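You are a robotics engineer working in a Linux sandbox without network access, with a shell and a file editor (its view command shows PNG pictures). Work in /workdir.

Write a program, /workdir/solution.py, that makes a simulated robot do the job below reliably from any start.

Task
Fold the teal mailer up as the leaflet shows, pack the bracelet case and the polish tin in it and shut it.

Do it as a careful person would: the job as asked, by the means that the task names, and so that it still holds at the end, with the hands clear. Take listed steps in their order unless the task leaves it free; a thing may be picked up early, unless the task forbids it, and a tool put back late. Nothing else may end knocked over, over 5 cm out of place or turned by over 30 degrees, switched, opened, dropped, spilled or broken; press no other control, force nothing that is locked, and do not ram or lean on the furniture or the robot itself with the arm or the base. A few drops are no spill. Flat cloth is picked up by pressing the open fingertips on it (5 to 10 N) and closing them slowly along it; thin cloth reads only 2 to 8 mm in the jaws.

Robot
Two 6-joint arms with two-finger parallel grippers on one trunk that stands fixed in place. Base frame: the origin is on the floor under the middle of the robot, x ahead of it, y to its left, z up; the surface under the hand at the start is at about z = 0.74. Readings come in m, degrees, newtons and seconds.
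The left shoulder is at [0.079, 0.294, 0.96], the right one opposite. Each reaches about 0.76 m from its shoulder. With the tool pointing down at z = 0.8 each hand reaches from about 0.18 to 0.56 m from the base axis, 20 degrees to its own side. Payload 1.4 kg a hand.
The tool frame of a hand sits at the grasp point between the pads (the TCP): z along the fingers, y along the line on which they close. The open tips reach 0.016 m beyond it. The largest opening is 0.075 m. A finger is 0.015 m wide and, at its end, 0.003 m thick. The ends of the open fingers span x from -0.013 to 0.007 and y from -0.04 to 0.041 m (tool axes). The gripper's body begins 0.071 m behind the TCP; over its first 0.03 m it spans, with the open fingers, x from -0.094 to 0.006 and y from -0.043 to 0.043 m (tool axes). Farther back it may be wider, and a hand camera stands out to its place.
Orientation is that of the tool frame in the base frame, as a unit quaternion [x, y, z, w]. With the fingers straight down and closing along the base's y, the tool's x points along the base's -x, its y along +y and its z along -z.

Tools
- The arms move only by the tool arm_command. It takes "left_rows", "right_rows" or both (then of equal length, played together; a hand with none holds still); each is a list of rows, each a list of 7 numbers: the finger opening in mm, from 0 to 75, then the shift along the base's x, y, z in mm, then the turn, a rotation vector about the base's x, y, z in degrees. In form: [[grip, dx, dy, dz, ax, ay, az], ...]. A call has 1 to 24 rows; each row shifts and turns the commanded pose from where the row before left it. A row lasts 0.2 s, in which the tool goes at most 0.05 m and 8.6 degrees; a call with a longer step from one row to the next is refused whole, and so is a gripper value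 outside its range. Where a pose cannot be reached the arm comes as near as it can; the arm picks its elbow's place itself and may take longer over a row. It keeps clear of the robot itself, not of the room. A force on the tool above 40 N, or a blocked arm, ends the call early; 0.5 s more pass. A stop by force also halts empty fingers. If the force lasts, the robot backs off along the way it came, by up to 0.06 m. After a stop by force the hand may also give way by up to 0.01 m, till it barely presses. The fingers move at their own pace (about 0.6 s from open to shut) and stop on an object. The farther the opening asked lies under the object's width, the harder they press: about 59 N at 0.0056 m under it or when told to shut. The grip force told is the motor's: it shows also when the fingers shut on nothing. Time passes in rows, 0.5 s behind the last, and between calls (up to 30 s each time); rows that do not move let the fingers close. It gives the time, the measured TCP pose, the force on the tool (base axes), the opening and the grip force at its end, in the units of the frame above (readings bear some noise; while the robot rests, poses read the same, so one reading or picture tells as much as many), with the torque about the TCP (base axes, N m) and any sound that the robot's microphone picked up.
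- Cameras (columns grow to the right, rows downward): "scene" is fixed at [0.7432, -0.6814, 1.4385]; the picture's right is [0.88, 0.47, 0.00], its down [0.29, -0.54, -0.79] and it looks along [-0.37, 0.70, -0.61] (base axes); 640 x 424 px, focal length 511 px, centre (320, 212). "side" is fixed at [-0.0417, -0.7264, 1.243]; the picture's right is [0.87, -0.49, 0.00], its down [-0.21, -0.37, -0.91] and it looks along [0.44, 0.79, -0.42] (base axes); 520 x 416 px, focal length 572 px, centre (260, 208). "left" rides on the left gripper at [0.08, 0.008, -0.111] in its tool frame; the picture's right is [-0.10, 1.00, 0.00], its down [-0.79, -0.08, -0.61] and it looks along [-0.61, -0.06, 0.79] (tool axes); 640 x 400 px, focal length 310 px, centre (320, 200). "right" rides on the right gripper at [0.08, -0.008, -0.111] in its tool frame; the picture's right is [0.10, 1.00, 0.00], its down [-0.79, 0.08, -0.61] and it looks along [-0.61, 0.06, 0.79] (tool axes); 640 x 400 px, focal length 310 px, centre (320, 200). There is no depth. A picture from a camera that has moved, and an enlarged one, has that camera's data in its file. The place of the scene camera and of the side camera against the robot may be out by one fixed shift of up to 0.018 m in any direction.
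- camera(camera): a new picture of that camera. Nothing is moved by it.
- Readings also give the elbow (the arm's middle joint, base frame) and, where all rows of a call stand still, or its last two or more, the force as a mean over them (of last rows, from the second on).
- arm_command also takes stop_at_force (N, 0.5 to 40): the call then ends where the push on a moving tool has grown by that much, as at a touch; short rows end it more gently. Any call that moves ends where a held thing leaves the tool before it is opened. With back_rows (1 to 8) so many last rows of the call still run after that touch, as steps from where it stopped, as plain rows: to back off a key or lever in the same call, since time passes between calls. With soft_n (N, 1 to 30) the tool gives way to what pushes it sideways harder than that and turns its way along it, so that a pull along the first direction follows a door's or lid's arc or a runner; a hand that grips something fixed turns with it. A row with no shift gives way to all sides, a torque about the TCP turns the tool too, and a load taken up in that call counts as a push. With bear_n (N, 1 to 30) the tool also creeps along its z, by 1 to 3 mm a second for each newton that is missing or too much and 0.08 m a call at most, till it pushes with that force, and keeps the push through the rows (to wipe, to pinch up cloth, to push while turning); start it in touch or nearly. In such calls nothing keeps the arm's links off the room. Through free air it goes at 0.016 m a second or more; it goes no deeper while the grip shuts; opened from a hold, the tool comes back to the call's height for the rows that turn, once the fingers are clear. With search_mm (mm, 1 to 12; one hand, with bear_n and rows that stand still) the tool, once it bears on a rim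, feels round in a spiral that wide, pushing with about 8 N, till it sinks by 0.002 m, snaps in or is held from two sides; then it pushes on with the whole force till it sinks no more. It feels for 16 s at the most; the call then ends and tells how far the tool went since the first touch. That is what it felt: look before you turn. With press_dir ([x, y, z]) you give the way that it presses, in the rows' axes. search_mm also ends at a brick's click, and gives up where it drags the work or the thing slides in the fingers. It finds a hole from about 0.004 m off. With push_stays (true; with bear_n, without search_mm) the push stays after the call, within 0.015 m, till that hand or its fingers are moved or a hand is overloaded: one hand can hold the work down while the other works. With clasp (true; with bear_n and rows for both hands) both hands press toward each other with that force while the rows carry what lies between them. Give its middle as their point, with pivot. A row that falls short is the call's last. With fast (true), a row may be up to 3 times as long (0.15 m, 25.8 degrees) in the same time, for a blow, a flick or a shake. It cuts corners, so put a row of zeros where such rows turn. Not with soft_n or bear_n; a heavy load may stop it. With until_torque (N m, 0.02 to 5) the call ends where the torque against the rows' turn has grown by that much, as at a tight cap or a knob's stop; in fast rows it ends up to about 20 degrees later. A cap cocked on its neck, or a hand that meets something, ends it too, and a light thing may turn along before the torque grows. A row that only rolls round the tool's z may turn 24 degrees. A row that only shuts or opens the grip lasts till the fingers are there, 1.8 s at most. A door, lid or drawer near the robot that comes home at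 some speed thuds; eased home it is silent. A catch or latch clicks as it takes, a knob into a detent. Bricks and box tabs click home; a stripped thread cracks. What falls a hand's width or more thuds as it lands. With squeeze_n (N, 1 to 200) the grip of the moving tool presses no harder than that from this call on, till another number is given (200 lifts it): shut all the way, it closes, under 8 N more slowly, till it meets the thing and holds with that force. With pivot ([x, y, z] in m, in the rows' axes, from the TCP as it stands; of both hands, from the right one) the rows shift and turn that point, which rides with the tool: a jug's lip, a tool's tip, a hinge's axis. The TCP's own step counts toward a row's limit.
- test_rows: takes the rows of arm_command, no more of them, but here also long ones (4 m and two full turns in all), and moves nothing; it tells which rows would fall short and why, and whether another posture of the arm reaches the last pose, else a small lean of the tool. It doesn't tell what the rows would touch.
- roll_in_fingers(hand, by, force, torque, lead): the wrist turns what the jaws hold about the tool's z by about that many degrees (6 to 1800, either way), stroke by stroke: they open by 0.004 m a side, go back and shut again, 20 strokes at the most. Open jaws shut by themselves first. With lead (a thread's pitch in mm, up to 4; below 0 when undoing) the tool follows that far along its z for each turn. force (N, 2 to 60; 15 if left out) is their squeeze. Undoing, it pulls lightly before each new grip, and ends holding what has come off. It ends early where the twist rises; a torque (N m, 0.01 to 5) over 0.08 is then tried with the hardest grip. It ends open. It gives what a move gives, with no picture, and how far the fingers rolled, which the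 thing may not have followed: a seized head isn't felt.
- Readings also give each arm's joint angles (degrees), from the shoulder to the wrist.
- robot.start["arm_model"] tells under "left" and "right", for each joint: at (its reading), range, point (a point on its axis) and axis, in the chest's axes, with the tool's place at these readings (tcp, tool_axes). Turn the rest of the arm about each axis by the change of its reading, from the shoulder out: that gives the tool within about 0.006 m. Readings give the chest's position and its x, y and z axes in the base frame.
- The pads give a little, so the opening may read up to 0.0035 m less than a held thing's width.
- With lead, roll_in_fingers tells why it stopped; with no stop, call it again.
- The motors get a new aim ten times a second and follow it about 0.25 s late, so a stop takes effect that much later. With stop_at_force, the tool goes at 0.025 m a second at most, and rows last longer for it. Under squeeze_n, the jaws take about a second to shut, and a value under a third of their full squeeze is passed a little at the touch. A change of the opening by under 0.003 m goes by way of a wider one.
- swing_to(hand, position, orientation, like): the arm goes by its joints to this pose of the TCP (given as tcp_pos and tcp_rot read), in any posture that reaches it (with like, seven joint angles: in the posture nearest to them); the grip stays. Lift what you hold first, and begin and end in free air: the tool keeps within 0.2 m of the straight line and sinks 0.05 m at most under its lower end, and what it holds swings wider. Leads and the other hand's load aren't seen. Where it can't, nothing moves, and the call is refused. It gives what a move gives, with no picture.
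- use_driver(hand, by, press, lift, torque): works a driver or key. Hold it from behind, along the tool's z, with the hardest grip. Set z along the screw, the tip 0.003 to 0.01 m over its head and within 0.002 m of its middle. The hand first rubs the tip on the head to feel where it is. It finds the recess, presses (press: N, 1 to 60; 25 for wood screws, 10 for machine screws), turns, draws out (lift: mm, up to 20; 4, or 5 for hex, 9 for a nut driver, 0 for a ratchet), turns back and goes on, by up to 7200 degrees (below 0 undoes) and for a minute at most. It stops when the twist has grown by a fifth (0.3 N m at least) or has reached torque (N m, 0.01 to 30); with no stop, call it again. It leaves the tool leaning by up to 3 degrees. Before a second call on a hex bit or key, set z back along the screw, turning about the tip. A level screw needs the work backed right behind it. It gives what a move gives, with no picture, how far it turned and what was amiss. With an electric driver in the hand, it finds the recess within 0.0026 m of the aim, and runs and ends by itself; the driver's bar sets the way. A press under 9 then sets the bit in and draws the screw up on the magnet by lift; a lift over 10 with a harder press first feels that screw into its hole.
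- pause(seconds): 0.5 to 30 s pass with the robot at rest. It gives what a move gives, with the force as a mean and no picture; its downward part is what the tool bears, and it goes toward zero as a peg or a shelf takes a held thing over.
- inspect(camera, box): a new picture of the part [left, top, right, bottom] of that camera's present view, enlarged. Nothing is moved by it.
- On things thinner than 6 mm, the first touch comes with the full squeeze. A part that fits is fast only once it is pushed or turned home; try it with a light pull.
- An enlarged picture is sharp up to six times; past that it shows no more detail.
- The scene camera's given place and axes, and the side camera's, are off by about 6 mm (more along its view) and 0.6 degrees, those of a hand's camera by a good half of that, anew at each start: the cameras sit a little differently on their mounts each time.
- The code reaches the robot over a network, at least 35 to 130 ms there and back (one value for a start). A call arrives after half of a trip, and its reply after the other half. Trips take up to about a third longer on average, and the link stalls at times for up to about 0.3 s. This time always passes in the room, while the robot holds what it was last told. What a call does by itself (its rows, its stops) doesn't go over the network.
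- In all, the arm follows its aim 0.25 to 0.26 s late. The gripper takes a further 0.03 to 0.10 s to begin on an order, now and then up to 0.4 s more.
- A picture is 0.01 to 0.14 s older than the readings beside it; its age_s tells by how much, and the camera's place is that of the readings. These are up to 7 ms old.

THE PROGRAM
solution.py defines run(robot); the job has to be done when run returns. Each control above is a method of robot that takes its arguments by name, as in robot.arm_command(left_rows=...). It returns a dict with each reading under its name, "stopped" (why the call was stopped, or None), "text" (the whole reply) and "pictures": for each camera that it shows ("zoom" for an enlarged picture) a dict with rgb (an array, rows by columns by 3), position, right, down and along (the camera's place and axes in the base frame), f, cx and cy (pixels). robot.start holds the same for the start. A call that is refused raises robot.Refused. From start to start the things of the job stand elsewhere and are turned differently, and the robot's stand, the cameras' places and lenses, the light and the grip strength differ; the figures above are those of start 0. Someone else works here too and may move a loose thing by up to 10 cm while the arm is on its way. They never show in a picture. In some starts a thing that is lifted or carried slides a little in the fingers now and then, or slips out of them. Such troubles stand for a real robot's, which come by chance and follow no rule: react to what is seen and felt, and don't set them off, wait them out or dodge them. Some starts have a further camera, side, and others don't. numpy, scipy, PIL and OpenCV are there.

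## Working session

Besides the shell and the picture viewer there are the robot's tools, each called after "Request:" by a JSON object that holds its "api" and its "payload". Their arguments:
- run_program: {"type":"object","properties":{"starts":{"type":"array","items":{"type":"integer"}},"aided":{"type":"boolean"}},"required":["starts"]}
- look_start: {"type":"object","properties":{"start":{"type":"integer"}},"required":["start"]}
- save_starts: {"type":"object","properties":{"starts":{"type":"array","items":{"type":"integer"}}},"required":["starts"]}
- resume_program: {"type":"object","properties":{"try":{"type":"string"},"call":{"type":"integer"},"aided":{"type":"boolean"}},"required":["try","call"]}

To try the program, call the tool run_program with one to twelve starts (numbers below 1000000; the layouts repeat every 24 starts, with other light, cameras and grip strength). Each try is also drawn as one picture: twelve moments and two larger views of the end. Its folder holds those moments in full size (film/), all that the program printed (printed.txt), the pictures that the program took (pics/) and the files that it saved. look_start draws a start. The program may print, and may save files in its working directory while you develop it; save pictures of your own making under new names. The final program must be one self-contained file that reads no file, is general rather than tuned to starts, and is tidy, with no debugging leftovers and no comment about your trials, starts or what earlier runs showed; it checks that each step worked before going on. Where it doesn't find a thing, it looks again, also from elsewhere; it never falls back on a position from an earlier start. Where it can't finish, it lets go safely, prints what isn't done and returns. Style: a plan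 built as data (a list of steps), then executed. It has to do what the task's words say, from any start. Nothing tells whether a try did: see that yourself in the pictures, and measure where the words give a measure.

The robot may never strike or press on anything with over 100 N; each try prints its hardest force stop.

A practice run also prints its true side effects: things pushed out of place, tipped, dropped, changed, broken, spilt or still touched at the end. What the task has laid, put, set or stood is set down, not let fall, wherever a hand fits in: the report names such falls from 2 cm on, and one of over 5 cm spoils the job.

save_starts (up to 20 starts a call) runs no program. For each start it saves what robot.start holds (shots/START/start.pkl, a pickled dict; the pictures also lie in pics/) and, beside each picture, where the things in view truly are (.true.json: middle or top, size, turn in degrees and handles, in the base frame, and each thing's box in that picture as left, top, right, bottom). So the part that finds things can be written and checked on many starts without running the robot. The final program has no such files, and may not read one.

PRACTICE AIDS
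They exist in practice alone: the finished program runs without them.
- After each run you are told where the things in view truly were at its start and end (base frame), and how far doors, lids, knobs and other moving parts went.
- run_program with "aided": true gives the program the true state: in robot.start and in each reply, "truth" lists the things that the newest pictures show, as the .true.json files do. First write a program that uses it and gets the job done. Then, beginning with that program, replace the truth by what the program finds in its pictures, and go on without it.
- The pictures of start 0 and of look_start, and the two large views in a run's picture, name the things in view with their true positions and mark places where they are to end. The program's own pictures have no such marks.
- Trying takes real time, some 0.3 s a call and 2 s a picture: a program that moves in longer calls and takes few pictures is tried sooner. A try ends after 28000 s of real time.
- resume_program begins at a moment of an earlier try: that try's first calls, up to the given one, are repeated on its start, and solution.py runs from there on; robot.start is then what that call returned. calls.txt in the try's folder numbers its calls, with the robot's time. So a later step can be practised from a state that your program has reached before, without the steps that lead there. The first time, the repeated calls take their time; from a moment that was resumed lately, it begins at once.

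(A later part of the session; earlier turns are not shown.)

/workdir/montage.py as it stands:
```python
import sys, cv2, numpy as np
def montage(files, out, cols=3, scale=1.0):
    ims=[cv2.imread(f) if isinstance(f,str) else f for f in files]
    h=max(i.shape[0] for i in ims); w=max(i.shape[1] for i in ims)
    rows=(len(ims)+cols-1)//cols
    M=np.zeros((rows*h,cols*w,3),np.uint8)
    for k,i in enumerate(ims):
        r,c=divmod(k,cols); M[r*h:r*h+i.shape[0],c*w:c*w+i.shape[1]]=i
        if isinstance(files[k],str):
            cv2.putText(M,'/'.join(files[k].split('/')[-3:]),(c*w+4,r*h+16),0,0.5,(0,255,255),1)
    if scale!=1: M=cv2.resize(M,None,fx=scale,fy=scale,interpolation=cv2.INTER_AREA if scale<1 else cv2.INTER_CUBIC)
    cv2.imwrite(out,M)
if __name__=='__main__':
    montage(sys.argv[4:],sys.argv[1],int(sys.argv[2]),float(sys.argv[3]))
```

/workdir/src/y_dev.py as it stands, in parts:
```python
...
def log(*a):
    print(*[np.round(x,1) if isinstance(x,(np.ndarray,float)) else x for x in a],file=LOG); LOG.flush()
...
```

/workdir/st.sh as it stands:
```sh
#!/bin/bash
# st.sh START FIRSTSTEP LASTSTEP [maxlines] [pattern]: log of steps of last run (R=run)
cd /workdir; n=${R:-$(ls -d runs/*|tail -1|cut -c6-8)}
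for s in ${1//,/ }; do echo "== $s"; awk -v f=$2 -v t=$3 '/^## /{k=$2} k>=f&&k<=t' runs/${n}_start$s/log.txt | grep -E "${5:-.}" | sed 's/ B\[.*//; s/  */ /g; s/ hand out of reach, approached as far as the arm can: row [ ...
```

```bash
cd /workdir; ./st.sh 9 14 14 40; ./st.sh 10 19 20 50
```

```text
== 9
## 14 fold the front wall up t=421
298 right 0.82 fw=17/24~2 fs=82/82~0
305 >> up iw=5 wt=5 fw=90 F [ 0 -1 -2] tip [ -0 -64 95] w 0.2
307 right 0.75 wt=1/-0~0 iw=1/-0~0
 scan fw 37.5 true 49.0 margin 0.7
308 scene 0.00
309 side 0.79
 scan fw 37.5 true 49.0 margin 14.4
316 right 0.75 fw=47/39~0
323 >> up fw=90 F [-1 -1 -2] tip [ -1 -64 96] w 0.2
325 right 0.73
 scan fw 37.5 true 49.8 margin 5.6
326 scene 0.00
327 side 0.81
 scan fw 37.5 true 49.8 margin 22.8
334 right 0.77 fw=48/38~0
341 >> up fw=90 F [-1 -1 -0] tip [ -1 -63 97] w 0.2
343 right 0.73
 scan fw 37.5 true 50.2 margin 5.1
344 scene 0.00
345 side 0.75
 scan fw 37.5 true 50.2 margin 21.0
!! FAILED 14 fold the front wall up it did not take
== 10
## 19 lift the back wall t=626
460 left 0.82 wt=88/80~3
 [465] left OOR joint 4 at its end (1 is at the shoulder); short by 0.008 m and 5.0 degrees)
468 >> hoisted bw=42 lid=2 tilt 44 F [-3 3 -0] tip [91 32 74] w 1.3
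 [469] left OOR joint 4 at its end (1 is at the shoulder); short by 0.002 m and 7.0 degrees)
476 left 0.78 wt=88/80~3
 scan bw 12.5 true 15.2 margin 75.4
saved 476 t 653.8
## 20 fold the near wing t=654
481 right 0.89 wt=88/80~3 bw=15/12~0 lid=-0/2~0
485 >> under F [ 4 2 -1] tip [126 208 2] w 0.0
 trim [-4.7 1.5 10.9] [-3.1 -1.1 6.9]
498 >> peak nw=1 bw=12 fw=89 tilt 12 F [-0 -0 -1] tip [ 50 206 3] w 0.0
502 right 0.88 wt=88/81~2 iw=91/83~3
 scan nw 7.5 true 0.9 margin 9.6
503 scene 0.70 wt=88/82~2 iw=91/82~2
 scan nw 5.0 true 0.9 margin 18.8
504 side 0.90 wt=88/82~2 iw=91/82~2
 scan nw 5.0 true 0.9 margin 18.8
505 left 0.90 wt=88/82~2 iw=91/82~2
 scan nw 5.0 true 0.9 margin 18.9
507 right 0.89 wt=88/82~2 iw=91/82~2
 scan nw 5.0 true 0.9 margin 24.6
512 right 0.89 wt=88/83~2 iw=91/82~2
516 >> under nw=-1 F [3 1 1] tip [125 209 1] w 0.0
 trim [-5.8 4.1 10.2] [-3.1 0.8 5.2]
529 >> peak bw=9 tilt 9 F [1 1 1] tip [ 49 204 1] w 0.0
533 right 0.86 wt=88/83~2 iw=91/81~2 bw=11/9~1
 scan nw 5.0 true 0.2 margin 5.4
534 scene 0.74 wt=88/84~2 iw=91/80~2
 scan nw 5.0 true 0.2 margin 19.6
535 side 0.90 wt=88/84~2 iw=91/80~2
 scan nw 5.0 true 0.2 margin 19.6
536 left 0.90 wt=88/84~2 iw=91/80~2
 scan nw 5.0 true 0.2 margin 19.6
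538 right 0.91 iw=91/80~2
 scan nw 5.0 true 0.2 margin 24.7
543 right 0.89 iw=91/80~2
547 >> under nw=-2 F [4 1 0] tip [127 207 1] w 0.0
 trim [-7.7 3.7 6.7] [-5.3 1.7 4.4]
560 >> peak nw=2 bw=13 tilt 13 F [ 3 -1 6] tip [ 51 203 1] w 0.0
564 right 0.87 iw=91/79~2
 scan nw 7.5 true 1.7 margin 5.6
565 scene 0.67 iw=91/78~2
 scan nw 7.5 true 1.7 margin 16.7
566 side 0.94 iw=91/79~1
 scan nw 7.5 true 1.7 margin 16.7
567 left 0.83 iw=91/79~1
 scan nw 7.5 true 1.7 margin 16.7
569 right 0.88 iw=91/79~1
```

```bash
cd /workdir; for s in 1 2 3 4 7 8 9 10 11 13 14 15; do echo "== $s"; grep -E "^##|!!" runs/075_start$s/log.txt | awk '/^##/{k=$2;next}{print k,$0}' | cut -c1-140 | head -6; done
```

```text
== 1
14 !! trouble stopped in row 3 (left hand): the force on the tool passed its limit at 40 N (the readings are from after the stop); the comma
== 2
== 3
== 4
== 7
== 8
15 !! trouble the fingers did not take the inner wall
== 9
14 !! FAILED 14 fold the front wall up it did not take
== 10
20 !! FAILED 20 fold the near wing it did not take
== 11
24 !! trouble the fingers do not hold the polish tin
26 !! FAILED 26 press the lid shut it did not take
== 13
20 !! trouble stopped in row 3 (right hand): the force on the tool passed its limit at 40 N (the readings are from after the stop); the comm
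== 14
15 !! trouble the fingers did not take the inner wall
16 !! trouble stopped in row 16 (right hand): the force on the tool passed its limit at 40 N (the readings are from after the stop); the com
20 !! FAILED 20 fold the near wing it did not take
== 15
17 !! trouble the fingers do not hold the double wall
22 !! trouble stopped in row 2 (left hand): the force on the tool passed its limit at 40 N (the readings are from after the stop); the comma
```

```bash
cd /workdir; ./st.sh 14 19 20 16 '##|>>|trim|  \[|scan'; for s in 1 2 3 4 7 8 11 13 15; do echo "= $s"; ./st.sh $s 19 20 16 '>>|  \[|scan bw' | tail -n +2; done; ls runs/075_start10/v4[89]* runs/075_start10/o48*
```

```text
== 14
## 19 lift the back wall t=632
 [473] left OOR joint 4 at its end (1 is at the shoulder); short by 0.004 m and 3.0 degrees)
476 >> hoisted ns=90 nbe=87 bw=46 tilt 46 F [-2 4 1] tip [90 30 75] w 1.3
 [477] left OOR joint 4 at its end (1 is at the shoulder); short by 0.001 m and 5.0 degrees)
 scan bw 15.0 true 17.5 margin 78.3
## 20 fold the near wing t=660
493 >> under F [7 0 5] tip [126 206 2] w 0.0
 trim [-4.3 0 12.9] [-3.6 0.1 5.4]
506 >> peak bw=15 fw=94 fbe=94 tilt 15 F [ 1 -0 0] tip [ 50 205 4] w 0.0
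 scan nw 7.5 true 0.2 margin 12.3
 scan nw 5.0 true 0.2 margin 16.3
 scan nw 5.0 true 0.2 margin 36.5
521 >> under F [8 0 5] tip [126 207 2] w 0.0
 trim [-5.8 0.6 10.6] [-2.6 0.8 3.4]
534 >> peak nw=1 bw=25 tilt 25 F [2 2 2] tip [ 49 204 3] w 0.0
 scan nw 5.0 true 1.0 margin 8.4
= 1
489 >> hoisted bw=50 tilt 49 F [ 0 -2 2] tip [85 37 78] w 1.2
 scan bw 17.5 true 18.3 margin 101.5
504 >> under F [ 3 -0 -0] tip [124 211 1] w 0.1
517 >> peak nw=167 fw=88 tilt 17 F [-0 -1 2] tip [ 46 201 7] w 0.1
= 2
414 >> hoisted bw=48 tilt 48 F [-3 3 2] tip [84 38 77] w 0.9
 scan bw 15.0 true 17.4 margin 110.7
430 >> under nw=-2 F [4 2 1] tip [125 209 3] w 0.2
443 >> peak nw=168 fw=94 tilt 16 F [ 0 -1 1] tip [ 47 201 5] w 0.2
= 3
441 >> hoisted bw=49 tilt 50 F [ 2 -3 1] tip [86 37 76] w 1.3
 scan bw 17.5 true 18.2 margin 107.0
456 >> under F [7 1 4] tip [127 209 1] w 0.0
469 >> peak nw=172 fw=93 tilt 19 F [-0 -2 2] tip [ 45 199 7] w 0.0
= 4
408 >> hoisted bw=50 tilt 50 F [ 1 -4 1] tip [86 37 77] w 1.3
 scan bw 17.5 true 18.5 margin 100.0
423 >> under F [ 2 -0 2] tip [124 209 0] w 0.3
436 >> peak nw=166 fw=93 tilt 18 F [-1 -2 1] tip [ 45 199 6] w 0.3
= 7
411 >> hoisted bw=48 tilt 48 F [ 2 -3 2] tip [86 38 76] w 1.3
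 scan bw 17.5 true 17.9 margin 94.6
427 >> under nw=-2 F [4 2 1] tip [125 210 2] w 0.1
440 >> peak nw=2 tilt 16 F [ 0 1 -1] tip [ 49 203 4] w 0.1
458 >> under F [3 1 1] tip [127 210 3] w 0.1
471 >> peak nw=172 tilt 16 F [8 0 8] tip [ 54 203 3] w 0.1
= 8
415 >> hoisted bw=48 tilt 48 F [-3 3 2] tip [86 38 74] w 1.3
 scan bw 15.0 true 17.6 margin 82.5
430 >> under nw=-1 F [4 1 0] tip [124 210 1] w 0.1
443 >> peak nw=172 fw=92 tilt 16 F [-1 -1 1] tip [ 46 201 6] w 0.1
= 11
437 >> hoisted bw=49 tilt 49 F [-2 2 3] tip [86 39 78] w 1.4
 scan bw 17.5 true 18.0 margin 96.1
452 >> under F [4 2 1] tip [126 207 5] w 0.1
465 >> peak nw=172 bw=16 fw=98 tilt 16 F [ 1 -2 1] tip [ 46 201 7] w 0.1
= 13
366 >> hoisted bw=50 tilt 50 F [ 0 -4 3] tip [86 35 78] w 0.9
 scan bw 20.0 true 18.6 margin 97.7
 [381] stopped in row 3 (right hand): the force on the tool passed its limit at 40 N (the readings are from after the stop); the commanded pose is now
399 >> under F [7 3 4] tip [125 209 2] w 0.0
412 >> peak bw=21 fw=93 fs=89 tilt 21 F [5 0 6] tip [ 53 204 4] w 0.0
433 >> under F [7 1 3] tip [125 209 2] w 0.0
446 >> peak nw=172 tilt 17 F [ 9 1 12] tip [ 51 202 5] w 0.0
= 15
 [476] right OOR joint 4 at its end (1 is at the shoulder); short by 0.004 m and 2.0 degrees)
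 [477] right OOR joint 4 at its end (1 is at the shoulder); short by 0.012 m and 6.0 degrees)
 [478] right OOR joint 4 at its end (1 is at the shoulder); short by 0.01 m and 7.0 degrees)
 [479] right OOR joint 4 at its end (1 is at the shoulder); short by 0.009 m and 7.0 degrees)
 [480] right OOR joint 4 at its end (1 is at the shoulder); short by 0.005 m and 0.0 degrees)
 [481] right OOR joint 4 at its end (1 is at the shoulder); short by 0.011 m and 0.0 degrees)
483 >> hoisted bw=37 tilt 37 F [-1 1 1] tip [86 26 68] w 1.5
 [484] right OOR joint 4 at its end (1 is at the shoulder); short by 0.01 m and 6.0 degrees)
 scan bw 12.5 true 13.6 margin 92.6
500 >> under nw=-2 F [7 2 2] tip [126 211 -2] w 0.0
513 >> peak nw=172 tilt 12 F [ 2 -1 4] tip [ 47 201 7] w 0.0
runs/075_start10/o481_right.png
runs/075_start10/v485_under.png
runs/075_start10/v498_peak.png
```

```bash
cd /workdir; ls runs/075_start{10,14,7,13,4,1}/v*under*; python3 montage.py pics/m.png 3 0.8 runs/075_start10/v485_under.png runs/075_start14/v493_under.png runs/075_start7/v427_under.png runs/075_start13/v399_under.png runs/075_start4/v423_under.png runs/075_start1/v504_under.png
```

```text
runs/075_start1/v504_under.png
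runs/075_start1/v530_under.png
runs/075_start10/v485_under.png
runs/075_start10/v516_under.png
runs/075_start10/v547_under.png
runs/075_start10/v578_under.png
runs/075_start13/v399_under.png
runs/075_start13/v433_under.png
runs/075_start13/v459_under.png
runs/075_start14/v493_under.png
runs/075_start14/v521_under.png
runs/075_start14/v549_under.png
runs/075_start14/v577_under.png
runs/075_start4/v423_under.png
runs/075_start4/v449_under.png
runs/075_start7/v427_under.png
runs/075_start7/v458_under.png
runs/075_start7/v483_under.png
```

View /workdir/pics/m.png

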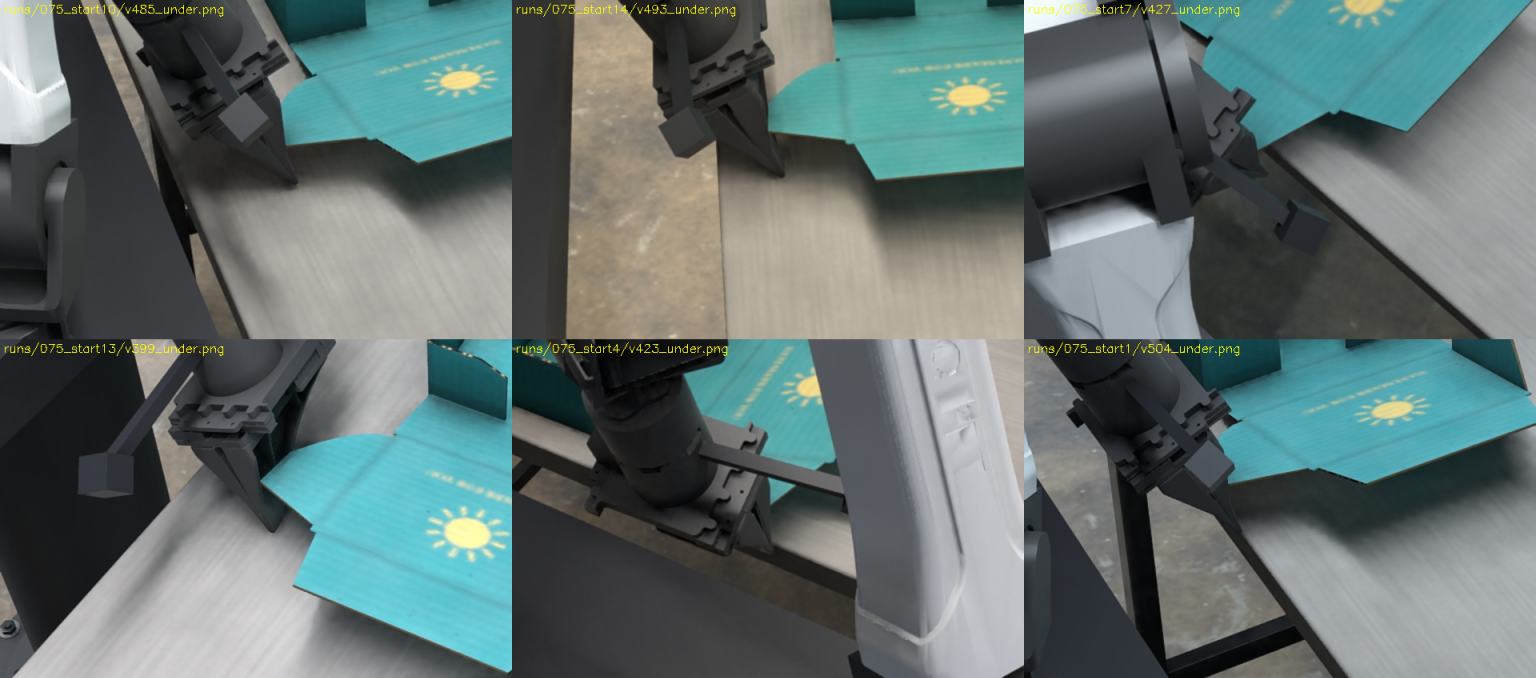

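```bash
cd /workdir; for s in 1 2 3 4 7 8 10 11 13 14 15; do echo "= $s $(awk '/^## /{k=$2} k==18' runs/075_start$s/log.txt | grep -E '>> peak|B\[' | sed -E 's/.*>> peak.*(fw=[0-9]+).*F (\[[^]]*\]) tip (\[[^]]*\]).*/\1/; s/.*B(\[[^]]*\]).*/\1/; s/\. */ /g; s/  */ /g' | uniq | tr '\n' ' ')"; done; ./st.sh 11 24 26 70 '##|>>|!!|trim|shapes|  \[|thing|search|in hand'
```

```text
= 1 [ -6 407 7 ] fw=150 [ -6 407 7 ] 
= 2 [ 1 409 30 ] fw=158 [ 1 410 29 ] 
= 3 [ -5 396 26 ] fw=137 [ -5 397 26 ] [ -5 401 20 ] fw=158 [ -5 401 20 ] 
= 4 [ -2 403 37 ] fw=158 [ -2 403 37 ] 
= 7 [ -1 398 23 ] fw=135 [ -1 398 22 ] [ 0 400 19 ] fw=158 [ 0 400 19 ] 
= 8 [ -5 432 3 ] fw=157 [ -5 432 2 ] 
= 10 [ 4 393 2 ] fw=125 [ 4 394 1 ] [ 5 401 -11 ] fw=151 [ 5 401 -11 ] 
= 11 [ -5 435 57 ] fw=164 [ -5 435 57 ] 
= 13 [ -1 385 43 ] fw=158 [ -1 386 42 ] 
= 14 [ 4 386 -4 ] fw=137 [ 4 387 -4 ] [ 6 387 -6 ] fw=161 [ 6 387 -7 ] 
= 15 [ -7 406 1 ] fw=123 [ -6 407 2 ] [ -8 416 11 ] fw=151 [ -8 416 11 ] [ -9 429 26 ] [ -9 429 27 ] fw=164 [ -9 429 27 ] 
== 11
## 24 pack the polish tin t=758
 thing pol 0.79 [371 359] err [-24 9 0] tilt 0
 thing pol 0.79 [375 359] err [-59 5 0] tilt 0
!! trouble the fingers do not hold the polish tin
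 shapes [78.4]
 thing pol 0.78 [463 366] err [-17 8 0] tilt 0
 thing pol 0.80 [459 369] err [-21 11 0] tilt 0
 thing pol 0.81 [458 369] err [-22 11 0] tilt 0
 in hand 0.8 [-1.6 0.4 0 ] 50.3
577 >> set F [-1 1 0] tip [ 1 -28 5] w 50.3
 thing pol 0.83 [421 151] err [-16 8 -2] tilt 0
## 25 lead the lid over and tuck the flap in t=806
593 >> a47 lid=-22 flap=87 bw=90 fbe=93 F [-1 5 14] tip [ -0 46 119] w 74.6
599 >> cradle lid=-12 flap=98 bw=46 F [1 2 1] tip [ 1 41 66] w 74.6
 trim [-0.1 -1.5 0.7] [-1 -0.8 2.7]
 search 0.2 [ 36 526 128]
 search 0.3 [-27 450 168]
612 >> bent flap=94 F [ 2 -1 1] tip [ -1 -52 68] w 0.0
 trim [-2 -0 0.6] [ 0.5 -0.3 0.3] [-2.4 -2.7 -0.7] [ 0.2 0.8 -2.3]
614 >> in3 flap=102 bw=44 F [-4 0 -2] tip [ 3 -42 70] w 0.0
 trim [-3.9 -6.9 -2.4] [-2.7 -9.8 -4.2] [-0.5 -1.4 5.1] [ 2.6 -0.5 1.9]
617 >> off flap=107 bw=35 F [-2 -0 -1] tip [ 0 39 40] w 74.6
 shapes [0 0]
 search 0.2 [ 48 546 176]
 search 0.3 [ 45 450 168]
632 >> down flap=110 bw=32 F [-0 2 0] tip [-2 39 31] w 74.6
636 >> free flap=64 bw=37 
 shapes [0 0 0]
 search 0.4 [ 6 434 200]
## 26 press the lid shut t=860
 search 0.4 [ -3 430 252]
 search 0.1 [ 45 426 136]
659 >> home F [ 2 -1 1] tip [ 1 -54 54] w 0.1
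 shapes [0 0 0]
675 >> end 
 search 0.4 [ -3 430 252]
 search 0.1 [ 45 426 140]
687 >> home F [ 2 -1 -0] tip [ 2 -54 54] w 0.0
 shapes [0 0 0]
703 >> end 
!! FAILED 26 press the lid shut it did not take
```

```bash
cd /workdir; ./st.sh 11 21 25 75 '.' | grep -vE "thing|saved" | sed -n '8,60p'; grep -E "^5[6-9][0-9] " runs/075_start11/log.txt | grep -o "^[0-9]* [a-z]* [0-9.]*\|B\[.*" | paste - - | cut -c1-100; python3 montage.py pics/m.png 2 0.9 runs/075_start11/v577_set.png runs/075_start11/v593_a47.png runs/075_start11/v599_cradle.png runs/075_start11/o58*_right.png
```

```text
 scan flap 77.5 true 60.5 margin 4.4
494 scene 0.00
495 side 0.67
 scan flap 77.5 true 60.5 margin 18.0
## 22 fold the back wall up t=700
500 right 0.76 bw=17/13~1 lid=-0/5~1 flap=60/77~3
506 >> up lid=23 bw=90 tilt 1 F [ 3 3 -1] tip [ 2 28 160] w 0.1
510 scene 0.83 lid=9/9~4 flap=60/77~3
## 23 pack the bracelet case t=731
523 left 0.70 bw=42/55~3
 in hand 0.8 [-0.2 1.7 0 ] 41.4
530 >> set F [-0 -0 1] tip [ 2 26 9] w 41.4
534 left 0.75 bw=42/56~3 fbe=88/92~0
## 24 pack the polish tin t=758
!! trouble the fingers do not hold the polish tin
552 scene 0.78 flap=60/77~3 fbe=88/92~2
553 side 0.00 flap=60/77~3 fbe=88/92~2
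 shapes [78.4]
570 left 0.85 bw=42/55~3 flap=60/77~3
 in hand 0.8 [-1.6 0.4 0 ] 50.3
577 >> set F [-1 1 0] tip [ 1 -28 5] w 50.3
581 left 0.79 bw=42/55~3
## 25 lead the lid over and tuck the flap in t=806
584 left 0.51 bw=42/54~3
588 right 0.00 flap=60/77~3
589 scene 0.55 flap=60/77~3
590 right 0.00 flap=60/77~3
593 >> a47 lid=-22 flap=87 bw=90 fbe=93 F [-1 5 14] tip [ -0 46 119] w 74.6
599 >> cradle lid=-12 flap=98 bw=46 F [1 2 1] tip [ 1 41 66] w 74.6
 trim [-0.1 -1.5 0.7] [-1 -0.8 2.7]
601 left 0.00 bw=46/89~2 lid=-11/60~5 flap=98/77~5 fbe=93/87~0
602 scene 0.00 bw=46/89~2 lid=-11/60~5 flap=98/77~5 fbe=93/87~0
603 side 0.00 bw=46/89~2 lid=-11/60~5 flap=98/77~5 fbe=93/87~0
 search 0.2 [ 36 526 128]
 search 0.3 [-27 450 168]
612 >> bent flap=94 F [ 2 -1 1] tip [ -1 -52 68] w 0.0
 trim [-2 -0 0.6] [ 0.5 -0.3 0.3] [-2.4 -2.7 -0.7] [ 0.2 0.8 -2.3]
614 >> in3 flap=102 bw=44 F [-4 0 -2] tip [ 3 -42 70] w 0.0
 trim [-3.9 -6.9 -2.4] [-2.7 -9.8 -4.2] [-0.5 -1.4 5.1] [ 2.6 -0.5 1.9]
617 >> off flap=107 bw=35 F [-2 -0 -1] tip [ 0 39 40] w 74.6
618 scene 0.00 bw=35/89~4 lid=-11/77~4 flap=107/99~4 fbe=93/87~3
619 side 0.00 bw=35/89~4 lid=-11/77~4 flap=107/99~4 fbe=93/87~3
620 left 0.00 bw=35/89~4 lid=-11/77~4 flap=107/99~4 fbe=93/87~3
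621 scene 0.00 bw=35/89~4 lid=-11/77~4 flap=107/60~4 fbe=93/87~3
622 side 0.00 bw=35/89~4 lid=-11/77~4 flap=107/60~4 fbe=93/87~3
623 left 0.00 bw=35/89~4 lid=-11/77~4 flap=107/60~4 fbe=93/87~3
 shapes [0 0]
624 scene 0.00 bw=35/89~4 lid=-11/77~4 flap=107/99~4 fbe=93/87~3
625 side 0.00 bw=35/89~4 lid=-11/77~4 flap=107/99~4 fbe=93/87~3
 search 0.2 [ 48 546 176]
 search 0.3 [ 45 450 168]
632 >> down flap=110 bw=32 F [-0 2 0] tip [-2 39 31] w 74.6
636 >> free flap=64 bw=37 
570 left 0.85	B[  2. 439. 117.] err[  1. -14.   8.] d[-3.  1. -1.] 0.2
581 left 0.79	B[  2. 439. 117.] err[  1. -15.   8.] d[-0.  0. -0.] 0.2
584 left 0.51	B[  2. 439. 117.] err[  1. -15.   8.] d[0. 0. 3.] 0.4
588 right 0.00	B[  2. 439. 117.] err[  1. -15.   8.] d[-1. -1.  1.] 0.6
589 scene 0.55	B[  2. 439. 117.] err[  1. -14.   8.]
590 right 0.00	B[  2. 439. 117.] err[  1. -14.   8.] d[0. 0. 0.] 0.0
```

View /workdir/pics/m.png

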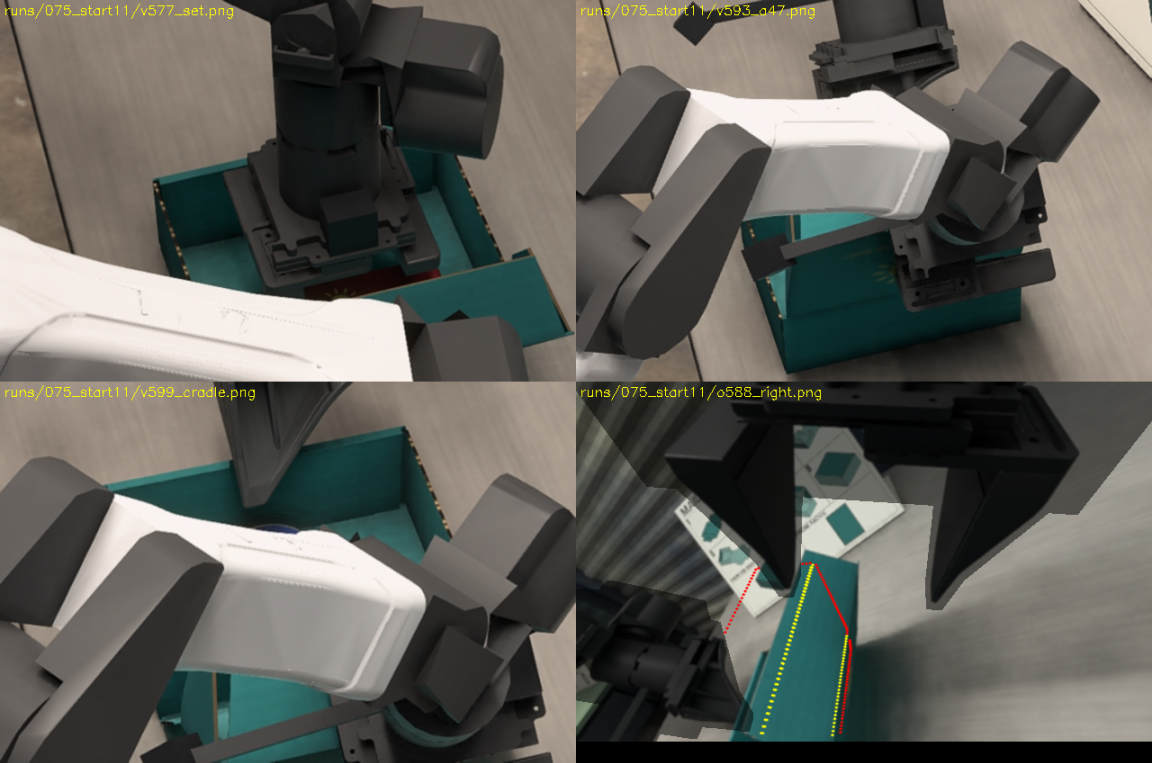

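```bash
cd /workdir; cat src/c_card.py; sed -n 1,235p src/d_track.py
```

```text
# ---------------------------------------------------------------- pictures and the mailer's shape

def sample(image, pixels):
    flat = pixels.reshape(-1, 2).astype(np.float32)
    grid = np.r_[flat, np.zeros((-len(flat) % 1000 or 1000, 2), np.float32)].reshape(-1, 1000, 2)
    values = cv2.remap(image, grid[..., 0], grid[..., 1], cv2.INTER_LINEAR, borderValue=0)
    return values.reshape(-1, *image.shape[2:])[:len(flat)].reshape(pixels.shape[:-1] + image.shape[2:])


def level_grid(corner, cell, shape, z):
    x, y = np.mgrid[:shape[0], :shape[1]] * cell
    return np.dstack([corner[0] + x, corner[1] + y, np.full(shape, float(z))])


class View:
    def __init__(self, picture):
        U, _, W = np.linalg.svd(np.array([picture['right'], picture['down'], picture['along']], float).T)
        self.pose = self.given = frame(U @ W, np.array(picture['position']) * 1000)
        self.focal, self.centre = picture['f'], np.array([picture['cx'], picture['cy']]) - 0.5
        self.rgb = cv2.GaussianBlur(picture['rgb'].astype(np.float32), (0, 0), 0.7)
        self.size = np.array(self.rgb.shape[1::-1])
        red, green, blue = self.rgb.transpose(2, 0, 1)
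        self.teal = (np.minimum(green, 1.1 * blue) - red) / (green + 25)

    def project(self, points):
        local = apply(inv(self.pose), points)
        return self.centre + self.focal * local[..., :2] / np.maximum(local[..., 2:], 1)

    def depth(self, points):
        return apply(inv(self.pose), points)[..., 2]

    def rays(self, pixels):
        pixels = np.asarray(pixels, float)
        local = np.concatenate([(pixels - self.centre) / self.focal, np.ones(pixels.shape[:-1] + (1,))], -1)
        return local @ self.pose[:3, :3].T

    def on_level(self, pixels, z):
        rays = self.rays(pixels)
        return self.pose[:3, 3] + rays * (z - self.pose[2, 3]) / np.minimum(rays[..., 2:], -1e-6)

    def hide(self, hulls):
        """Mark the pixels that convex clouds of points may cover."""
        self.hidden = np.zeros(self.teal.shape, np.uint8)
        for points in hulls:
            points = points[self.depth(points) > 15]
            if len(points) > 2:
                cv2.fillConvexPoly(self.hidden, cv2.convexHull(np.int32(self.project(points).clip(-9999, 9999))), 1)
        self.hidden = cv2.dilate(self.hidden, np.ones((7, 7), np.uint8)).astype(np.float32)

    def evidence(self, pixels, normals, outer, offsets):
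        """How much it looks like the rim of a teal panel at each offset along each normal (0 to 1)."""
        if not hasattr(self, 'tensor'):
            logs = np.log(self.rgb + 12)
            gx, gy = (cv2.Sobel(logs, cv2.CV_32F, *d, scale=1 / 8) for d in ((1, 0), (0, 1)))
            self.tensor = cv2.GaussianBlur(np.dstack([(gx * gx).mean(2), (gx * gy).mean(2), (gy * gy).mean(2)]), (0, 0), 0.8)
        line, step = pixels[:, None] + offsets[:, None] * normals[:, None], normals[:, None]
        xx, xy, yy = sample(self.tensor, line).transpose(2, 0, 1)
        nx, ny = normals.T[..., None]
        across = np.maximum(xx * nx * nx + 2 * xy * nx * ny + yy * ny * ny, 0)
        strength = np.sqrt(across) * (across / (xx + yy + 1e-6)) ** 3
        inside = np.clip((sample(self.teal, line - 3.5 * step) - 0.1) / 0.08, 0, 1)
        outside = np.clip((0.18 - sample(self.teal, line + 4 * step)) / 0.08, 0, 1)
        peaks = strength * (strength >= cv2.dilate(strength, np.ones((1, 3), np.uint8)))
        return np.clip((peaks - 0.012) / 0.03, 0, 1) * inside * np.where(outer[:, None], outside, 0.8)

    def rim(self, pixels, normals):
        """Offsets along the normals at which the colour from inside has half given way."""
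        offsets = np.arange(-4, 3.1, 0.25)
        colours = np.log(sample(self.rgb, pixels[:, None] + offsets[:, None] * normals[:, None]) + 12)
        change = np.linalg.norm(colours - colours[:, :3].mean(1, keepdims=True), axis=2)
        return offsets[(change > 0.5 * change.max(1, keepdims=True)).argmax(1)] - 0.125


def panels():
    """Name: (parent, point on the hinge, its axis, outline), all in the flat blank."""
    def across(half):
        return half + [(-n, v) for n, v in half[::-1]]
    table = {
        'floor': (None, None, None, across([(86, -64.5), (86, 64.5)])),
        'front wall': ('floor', -64.5 * V, -N, across([(85, -121.7), (85, -64.5)])),
        'wall top': ('front wall', -121.7 * V, -N, across([(83.5, -126.4), (83.5, -121.7)])),
        'inner wall': ('wall top', -126.4 * V, -N, across([(81.5, -182.6), (83.4, -126.4)])),
        'back wall': ('floor', 64.5 * V, N, across([(85, 64.5), (85, 121.4)])),
        'lid': ('back wall', 121.4 * V, N, across([(82.3, 121.4), (82.3, 243.5)])),
        'flap': ('lid', 243.5 * V, N, across([(79, 243.5), (67.5, 292.5)]))}
    side = np.array([(86, -62.2), (143, -62.2), (143, 62.2), (86, 62.2)])
    ear = np.array([(87.6, 62.2), (141.6, 62.2), (141.6, 103), (131.7, 121.9), (87.6, 121.9)])
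    wing = np.array([(82.3, 125.8), (93.5, 128.4), (102, 133.6), (110.7, 141.8), (118.4, 152.4), (126.8, 166.1),
                     (134, 182), (134, 218.4), (82.3, 238.9)])
    for which, s in (('near', 1), ('far', -1)):
        table[which + ' side'] = ('floor', 86 * s * N, -s * V, side * [s, 1])
        table[which + ' front ear'] = (which + ' side', -62.2 * V, -N, ear * [s, -1])
        table[which + ' back ear'] = (which + ' side', 62.2 * V, N, ear * [s, 1])
        table[which + ' wing'] = ('lid', 82.3 * s * N, -s * V, wing * [s, 1])
    return table


PANELS = panels()
CREASES = list(PANELS)[1:]


class Card:
    """Points along the rims of the panels and of the slots, and which of them a camera can see."""

    def __init__(self):
        self.borders, lines = [], []
        for index, (_, _, _, outline) in enumerate(PANELS.values()):
            outline, border = np.array(outline, float), []
            for a, b in zip(outline, np.roll(outline, -1, 0)):
                normal = unit([b[1] - a[1], a[0] - b[0]])
                normal *= np.sign(normal @ (a - outline.mean(0)))
                border.append([*normal, -normal @ a])
                lines.append((index, a, b, normal, False))
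            self.borders.append(np.array(border))
        for s in (1, -1):
            lines.append((0, np.array([33.0 * s, -59.3]), np.array([64.0 * s, -59.3]), np.array([0, -1.0]), True))
        rows = [(*(a + (b - a) * (i + 0.5) / count), 0, *normal, 0, index, line, slot)
                for line, (index, a, b, normal, slot) in enumerate(lines)
                for count in [int(np.linalg.norm(b - a) / 3.5)] if count > 1 for i in range(count)]
        rows = np.array([r for r in rows if not (r[1] < -182 and 30 < abs(r[0]) < 67)])
        self.points, self.normals = rows[:, :3], rows[:, 3:6]
        self.panel, self.line, self.slot = rows[:, 6].astype(int), rows[:, 7].astype(int), rows[:, 8] > 0
        self.carries = np.array([[self.hangs_on(panel, crease) for panel in PANELS] for crease in CREASES])

    def hangs_on(self, panel, crease):
        return panel is not None and (panel == crease or self.hangs_on(PANELS[panel][0], crease))

    @staticmethod
    def frames(place, angles):
        frames = {'floor': place}
        for name, angle in zip(CREASES, angles):
            parent, point, axis, _ = PANELS[name]
            frames[name] = frames[parent] @ about(point, axis * angle)
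        return np.array(list(frames.values()))

    def first_hit(self, frames, eye, rays):
        depths = []
        for M, border in zip(frames, self.borders):
            origin, local = apply(inv(M), eye), rays @ M[:3, :3]
            t = (np.sign(origin[2]) * HALF_CARD - origin[2]) / np.where(abs(local[:, 2]) < 1e-9, 1e-9, local[:, 2])
            spots = origin + t[:, None] * local
            depths.append(np.where((t > 0) & ((spots[:, :2] @ border[:, :2].T + border[:, 2]).max(1) < 0), t, np.inf))
        return np.min(depths, 0), np.argmin(depths, 0)

    def rims(self, view, frames):
        """The rim points that should show as edges: index, place, pixel, normal there, and if the room lies beyond."""
        M, eye = frames[self.panel], view.pose[:3, 3]
        up = M[:, :3, 2]
        X = np.einsum('nij,nj->ni', M[:, :3, :3], self.points) + M[:, :3, 3]
        X += up * HALF_CARD * np.sign(np.sum(up * (eye - X), 1, keepdims=True))
        out = np.einsum('nij,nj->ni', M[:, :3, :3], self.normals)
        pixels, depth = view.project(X), view.depth(X)
        tangent = view.project(X + np.cross(out, up)) - pixels
        normals = unit(tangent[:, ::-1] * [1, -1])
        normals *= np.sign(np.sum((view.project(X + out) - pixels) * normals, 1, keepdims=True))
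        (_, inner), (beyond, other), (farther, _) = (
            self.first_hit(frames, eye, view.rays(pixels + d * normals)) for d in (-4, 2.5, 6))
        bent = abs(np.sum(up * frames[other, :3, 2], 1)) < 0.85
        edge = np.isinf(beyond) | (beyond > depth - 5) & (bent | (beyond > depth + 12))
        edge |= self.slot & (other == 0) & (view.focal > 1.1 * depth)
        shown = (depth > 30) & ((pixels > 6) & (pixels < view.size - 7)).all(1) & (sample(view.hidden, pixels) < 0.5)
        index = np.flatnonzero(shown & edge & (inner == self.panel))
        return index, X[index], pixels[index], normals[index], (np.isinf(beyond) & np.isinf(farther))[index]


CARD = Card()


def box(xs, ys, zs):
    return np.array([(x, y, z) for x in xs for y in ys for z in zs], float)


def gripper_hulls(width):
    hulls = [box((-94, 14), (-64, 64), (-56, -105))]
    for s in (1, -1):
        def ring(back, thick, z):
            return box((7, back), (s * (width / 2 - 1), s * (width / 2 + thick)), (z,))
        hulls += [np.r_[ring(-7, 4, 17), ring(-30, 8, -10)], np.r_[ring(-30, 8, -10), ring(-94, 26, -56)]]
    return hulls


# ---------------------------------------------------------------- where everything is

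class Tracker:
    """One Kalman estimate of the joints' offsets, the cameras' errors, the mailer's place and its creases."""
    PARTS = {'left': [2.5] * 6, 'right': [2.5] * 6,
             'left slack': [0.25] * 3 + [1.2] * 3, 'right slack': [0.25] * 3 + [1.2] * 3,
             'scene': [0.5] * 3 + [9] * 3, 'side': [0.5] * 3 + [9] * 3,
             'place': [2, 25, 25], 'creases': [0.01] * len(CREASES)}
    DOUBT = 15

    def __init__(self, link):
        self.link = link
        ends = np.cumsum([len(sigmas) for sigmas in self.PARTS.values()])
        self.at = {name: np.arange(end - len(sigmas), end) for (name, sigmas), end in zip(self.PARTS.items(), ends)}
        self.at.update({name: self.at['creases'][i:i + 1] for i, name in enumerate(CREASES)})
        self.x = np.zeros(ends[-1])
        self.P = np.diag(np.concatenate(list(self.PARTS.values())) ** 2.0)
        self.pivot = {name: np.zeros(3) for name in link.arms}
        self.mirror = np.eye(4)
        self.random = np.random.default_rng(0)

    def __getitem__(self, name):
        values = self.x[self.at[name]]
        return values if len(values) > 1 else float(values[0])

    def sigma(self, name):
        return float(np.sqrt(np.diag(self.P)[self.at[name]].max()))

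    def expect(self, name, value, sigma):
        at = self.at[name]
        self.x[at] = value
        self.P[at, :] = self.P[:, at] = 0
        self.P[at, at] = np.square(sigma)

    def loosen(self, name, sigma):
        self.P[self.at[name], self.at[name]] += np.square(sigma)

    def place(self, values=None):
        """The mailer's frame in the base frame; it is left-handed if the lid lies to the robot's left."""
        yaw, x, y = self['place'] if values is None else values
        return frame(rot(yaw * Z), (x, y, TABLE + HALF_CARD)) @ np.diag([-1, -self.mirror[1, 1], 1, 1])

    def slack(self, arm):
        values = self[arm.name + ' slack']
        return about(self.pivot[arm.name], values[:3], values[3:])

    def tool(self, arm):
        """Where the tool truly is, in the base frame."""
        true, read = arm.chain(arm.joints + self[arm.name])[0], arm.chain(arm.joints)[0]
        return self.slack(arm) @ true @ inv(read) @ arm.pose

    def command(self, arm, goal, force=None, contact=TIP):
        """The pose to command so that the tool truly gets to a goal, bearing a force at a point of its own."""
        goal = inv(self.slack(arm)) @ goal
        joints, _ = arm.solve(goal, arm.joints + self[arm.name])
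        true, axes, points = arm.chain(joints)
        if force is not None:
            give = np.cross(axes, apply(true, contact) - points) @ force / 1000 / arm.STIFFNESS
            for i in (5, 4, 3):
                goal = about(points[i], -np.degrees(give[i]) * axes[i]) @ goal
            goal = frame(p=-give[:3] @ np.cross(axes[:3], points[3] - points[:3]) - 0.3 * force) @ goal
        return arm.chain(joints - self[arm.name])[0] @ inv(true) @ goal

    def aim_view(self, view, camera):
        """Put a picture's camera where it is believed to be; list the state's screws that move it."""
        if camera not in self.link.arms:
            centre, values = view.given[:3, 3], self[camera]
            view.pose = about(centre, values[:3], values[3:]) @ view.given
            return self.free_screws(camera, centre)
        arm = self.link.arms[camera]
        view.pose = self.tool(arm) @ frame(p=arm.lens_shift) @ inv(arm.pose) @ view.given
        _, axes, points = arm.chain(arm.joints + self[camera])
        return list(zip(self.at[camera], axes, points)) + self.free_screws(camera + ' slack', self.pivot[camera])

    def free_screws(self, name, centre):
        return list(zip(self.at[name], [*np.eye(3)] * 2, [centre] * 3 + [None] * 3))

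    def robot_hulls(self, camera):
        hulls = []
        for arm in self.link.arms.values():
            parts = gripper_hulls(arm.width) + ([arm.load] if arm.load is not None else [])
            if arm.name != camera:
                parts += [box((-135, -5), (-40, 40), (-100, -230)), box((0, 100), (-22, 22), (-90, -140))]
                joints, cube = arm.chain(arm.joints + self[arm.name])[2], box(*[(-38, 38)] * 3)
                hulls += [np.r_[a + cube, b + cube] for a, b in zip(joints[1:4], joints[2:5])]
            hulls += [apply(self.tool(arm), part) for part in parts]
        return hulls

    def prepare(self, view, camera):
        screws = self.aim_view(view, camera)
        view.hide(self.robot_hulls(camera))
        return screws

    def linearise(self, view, camera):
        """The visible rim points, and how far each moves along its normal with each part of the state."""
        screws = self.prepare(view, camera)
        place = self.place()
        frames = CARD.frames(place, self['creases'])
        rims = CARD.rims(view, frames)
        doubtful = CARD.carries[[self.sigma(name) > self.DOUBT for name in CREASES]].any(0)
        index, X, pixels, normals, outer = (values[~doubtful[CARD.panel[rims[0]]]] for values in rims)
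        slope = np.stack([np.sum((view.project(X + 0.1 * d) - pixels) * normals, 1) * 10 for d in np.eye(3)], 1)

        def column(axis, point):
            return slope @ axis if point is None else np.radians(np.sum(slope * np.cross(axis, X - point), 1))
        J = np.zeros((len(index), len(self.x)))
        for i, axis, point in screws:
            J[:, i] = -column(axis, point)
        for i, axis, point in zip(self.at['place'], (Z, N, V), (place[:3, 3], None, None)):
            J[:, i] = column(axis, point)
        for k, name in enumerate(CREASES):
            M, (_, point, axis, _) = frames[k + 1], PANELS[name]
            turn = column(M[:3, :3] @ axis * self.mirror[1, 1], apply(M, point))
            J[:, self.at[name][0]] = turn * CARD.carries[k, CARD.panel[index]]
        return index, pixels, normals, outer, J

    def search(self, view, pixels, normals, outer, A, start, spread):
        """Cross-entropy search for the whitened state that lays the rims on the picture's edges."""
        _, sizes, basis = np.linalg.svd(A, full_matrices=False)
        basis = basis[sizes * spread > 0.4 * np.sqrt(min(len(A), 30))]
        if not len(basis):
            return start
        effect, origin = A @ basis.T, basis @ start
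        reach = int(np.clip(3.2 * spread * np.linalg.norm(effect, axis=1).max(), 8, 110))
        found = view.evidence(pixels, normals, outer, np.arange(-reach, reach + 1.0)).astype(np.float32)
        levels = np.array([cv2.GaussianBlur(cv2.dilate(found, np.ones((1, 2 * w + 1), np.uint8)), (4 * w + 1, 1), 0.7 * w)
                           for w in (1, 2, 4, 8, 16)])
        levels[..., [0, -1]] = 0
        mean, cov, rows = np.zeros(len(basis)), np.eye(len(basis)) * spread ** 2, np.arange(len(A))
        for _ in range(12):
            tries = self.random.multivariate_normal(mean, cov, 500)
            offsets = tries @ effect.T
            level = np.clip(np.log2(0.3 * offsets.std(0) + 1e-3), 0, 4).round().astype(int)
            hits = levels[level, rows, np.clip(offsets.round().astype(int) + reach, 0, 2 * reach)]
            best = tries[np.argsort(0.5 * np.sum((origin + tries) ** 2, 1) - 0.35 * hits.sum(1))[:45]]
            mean, cov = best.mean(0), 0.75 * np.atleast_2d(np.cov(best.T)) + 0.25 * cov
        return start + mean @ basis

    def update(self, view, camera):
        """Fit the mailer's rims to a picture. A poor fit is dropped. Returns the share of the rims that were found."""
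        if camera in self.link.arms:
            self.expect(camera + ' slack', 0, self.PARTS[camera + ' slack'])
            self.loosen(camera, 0.08)
            self.pivot[camera] = apply(self.tool(self.link.arms[camera]), TIP)
        values, vectors = np.linalg.eigh(self.P)
        root, prior, state = vectors * np.sqrt(values.clip(0)), self.x.copy(), np.zeros(len(self.x))
        for spread in (1.3, 0.4, 0, 0, 0):
            index, pixels, normals, outer, J = self.linearise(view, camera)
            if len(index) < 25:
                self.x = prior
                return 0.0
            A = J @ root
            if spread:
                state = self.search(view, pixels, normals, outer, A, state, spread)
            else:
                offsets = np.arange(-5, 5.1)
                found = view.evidence(pixels, normals, outer, offsets) * np.exp(-offsets ** 2 / 30)
                error = offsets[found.argmax(1)]
                error = error + view.rim(pixels + error[:, None] * normals, normals)
                good, line = (found.max(1) > 0.25) & (abs(error) < 3.5), CARD.line[index]
                count = np.bincount(line, good)
                good &= ((count >= 3) & (count > 0.45 * np.bincount(line)))[line]
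                blur = 0.25 + 0.3 * np.linalg.norm(J[:, self.at['place'][1:]], axis=1)
                weight = good / (0.5 + count[line] * blur ** 2 / 3) / (1 + (error / 1.5) ** 2)
                information = np.eye(len(state)) + A.T @ (A * weight[:, None])
                state = np.linalg.solve(information, A.T @ (weight * (error + A @ state)))
            self.x = prior + root @ state
        share = float(np.mean(good & (abs(error) < 2)))
        if share < 0.45 or good.sum() < 20:
            self.x = prior
            return 0.0
        self.P = root @ np.linalg.solve(information, root.T)
        return share

    def scan(self, view, camera, name, angles):
        """How well a fitted picture agrees with each of these angles of a crease."""
        self.aim_view(view, camera)
        scores, creases = [], self['creases'].copy()
        for angle in angles:
            creases[CREASES.index(name)] = angle
            _, _, pixels, normals, outer = CARD.rims(view, CARD.frames(self.place(), creases))
            offsets = np.arange(-5, 5.1)
            found = view.evidence(pixels, normals, outer, offsets) * np.exp(-offsets ** 2 / 60)
            scores.append(np.sum(found.max(1) - 0.4))
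        return np.array(scores)

    def find_lens(self, arm):
        """Shift a hand's camera on its mount so that it sees the open fingertips where they are."""
        view = self.link.picture(arm.name, (200, 115, 440, 215))
        view.pose = mount = inv(arm.pose) @ view.pose
        tips, seen = [np.array([5.5, s * (arm.width / 2 + 1.3), 15.6]) for s in (-1, 1)], []
        for tip in tips:
            left, top = np.maximum(np.int32(view.project(tip)) - 70, 0)
            window = view.rgb[top:top + 170, left:left + 140].max(2)
            dark = np.uint8(window < np.percentile(window, (5, 60)).mean())
            _, labels, stats, _ = cv2.connectedComponentsWithStats(dark)
            finger = labels == 1 + stats[1:, 4].argmax()
            row = np.flatnonzero(finger.any(1))[0]
            seen.append([left + np.nonzero(finger[row:row + 3])[1].mean(), top + row - 0.5])

        def errors(shift):
            view.pose = frame(p=shift) @ mount
            return np.r_[(view.project(tips) - seen).ravel(), shift / 4]
        fit = least_squares(errors, np.zeros(3))
        good = np.abs(fit.fun[:4]).max() < 4 and np.abs(fit.x).max() < 11
        if good:
            arm.lens_shift = fit.x
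        return good

    def find_mailer(self, view, camera, mirrors, near):
        """Match the mailer's silhouette, as it would look near a place, all over the table: (score, mirror, yaw, x, y)."""
        self.prepare(view, camera)
        cell, corner = 4.0, np.array([-50.0, -700.0])
        grid = level_grid(corner, cell, (260, 350), TABLE)
        pixels = view.project(grid)
        known = sample(1 - view.hidden, pixels) * (view.depth(grid) > 50)
        seen = np.float32(known * np.clip((sample(view.teal, pixels) - 0.13) / 0.05, -1, 1))
        best = (-np.inf,)
        for mirror in mirrors:
            for yaw in range(-48, 49, 3):
                place = frame(rot(yaw * Z), (*near, TABLE)) @ np.diag([-1, -mirror, 1, 1])
                shape = np.zeros((165, 165), np.uint8)
                for M, (_, _, _, outline) in zip(CARD.frames(place, self['creases']), PANELS.values()):
                    corners = view.on_level(view.project(apply(M, np.pad(outline, ((0, 0), (0, 1))))), TABLE)
                    cv2.fillPoly(shape, [np.int32(((corners[:, :2] - near) / cell + 82).clip(-999, 999)[:, ::-1] * 8)], 1, shift=3)
                pattern = np.float32(2.0 * shape - cv2.dilate(shape, np.ones((13, 13), np.uint8)))
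                _, score, _, (j, i) = cv2.minMaxLoc(cv2.matchTemplate(seen, pattern, cv2.TM_CCORR) / np.abs(pattern).sum())
                best = max(best, (score, mirror, yaw, *(corner + cell * (np.array([i, j]) + 82))))
        return best


class Table:
    """Which spots of the table have been seen bare, and where its near edge runs."""
    CELL, CORNER, SHAPE = 3.0, np.array([90.0, -600.0]), (190, 400)
```

```bash
cd /workdir; cat > dev/scanstat.sh <<'E'
#!/bin/bash
# final scan results that are off by >6
cd /workdir; for d in runs/${1}_start*; do awk -v d=${d##*_} '/^## /{k=$2} /^   scan/{last=$0; e=$3-$5; pend=1; next} pend&&!/^[0-9]+ (left|right|scene|side)/{pend=0; n++; if(e>6||e<-6) print d,k,last}' $d/log.txt; done
E
chmod +x dev/scanstat.sh; dev/scanstat.sh 075; dev/scanstat.sh 074; ls dev; ls runs/075_start9/scan3* runs/075_start11/scan49*; python3 montage.py pics/m.png 3 0.75 runs/075_start9/o307_right.png runs/075_start9/o308_scene.png runs/075_start9/o309_side.png runs/075_start11/o49[345]_*
```

```text
start1 7    scan nfe 95.0 true 87.4 margin 12.8
start11 11    scan fw 32.5 true 17.6 margin 6.3
start11 14    scan fw 35.0 true 48.6 margin 1.3
start11 21    scan flap 77.5 true 60.5 margin 18.0
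start13 14    scan fw 42.5 true 49.5 margin 11.6
start14 14    scan fw 37.5 true 49.5 margin 14.0
start15 18    scan fw 102.5 true 96.3 margin 11.5
start2 14    scan fw 37.5 true 49.1 margin 2.6
start2 21    scan flap 67.5 true 60.4 margin 20.6
start4 14    scan fw 37.5 true 49.5 margin 11.3
start4 21    scan flap 105.0 true 58.7 margin 9.2
start7 20    scan nw 10.0 true 1.5 margin 3.0
start8 14    scan fw 35.0 true 49.1 margin 8.6
start8 14    scan fw 37.5 true 50.3 margin 15.4
start8 14    scan fw 42.5 true 50.5 margin 13.5
start9 14    scan fw 37.5 true 49.0 margin 14.4
start9 14    scan fw 37.5 true 49.8 margin 22.8
start9 14    scan fw 37.5 true 50.2 margin 21.0
start12 14    scan fw 40.0 true 48.7 margin 17.9
start21 4    scan fw 27.5 true 18.3 margin 8.8
start22 14    scan fw 42.5 true 49.3 margin 27.1
start6 5    scan fs 32.5 true 22.3 margin 13.9
start6 21    scan flap 72.5 true 62.9 margin 21.0
a1.py
a2.py
a3.py
a4.py
a5.py
a6.py
a7.py
a8.py
a9.py
base.py
cal.pkl
cal.py
crops.py
e1.py
e10.py
e11.py
e12.py
e13.py
e14.py
e15.py
e16.py
e17.py
e18.py
e19.py
e2.py
e20.py
e21.py
e22.py
e3.py
e4.py
e5.py
e6.py
e7.py
e8.py
e9.py
m1.py
m2.py
m3.py
m4.py
m5.py
m6.py
mk.sh
mkr.sh
mock.py
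off.py
off2.py
ops.py
r1.py
scanstat.sh
t1.py
t2.py
t3.py
t4.py
t_items.py
top.py
vis0.py
vis1.py
runs/075_start11/scan493.pkl
runs/075_start11/scan495.pkl
runs/075_start9/scan307.pkl
runs/075_start9/scan309.pkl
runs/075_start9/scan325.pkl
runs/075_start9/scan327.pkl
runs/075_start9/scan343.pkl
runs/075_start9/scan345.pkl
```

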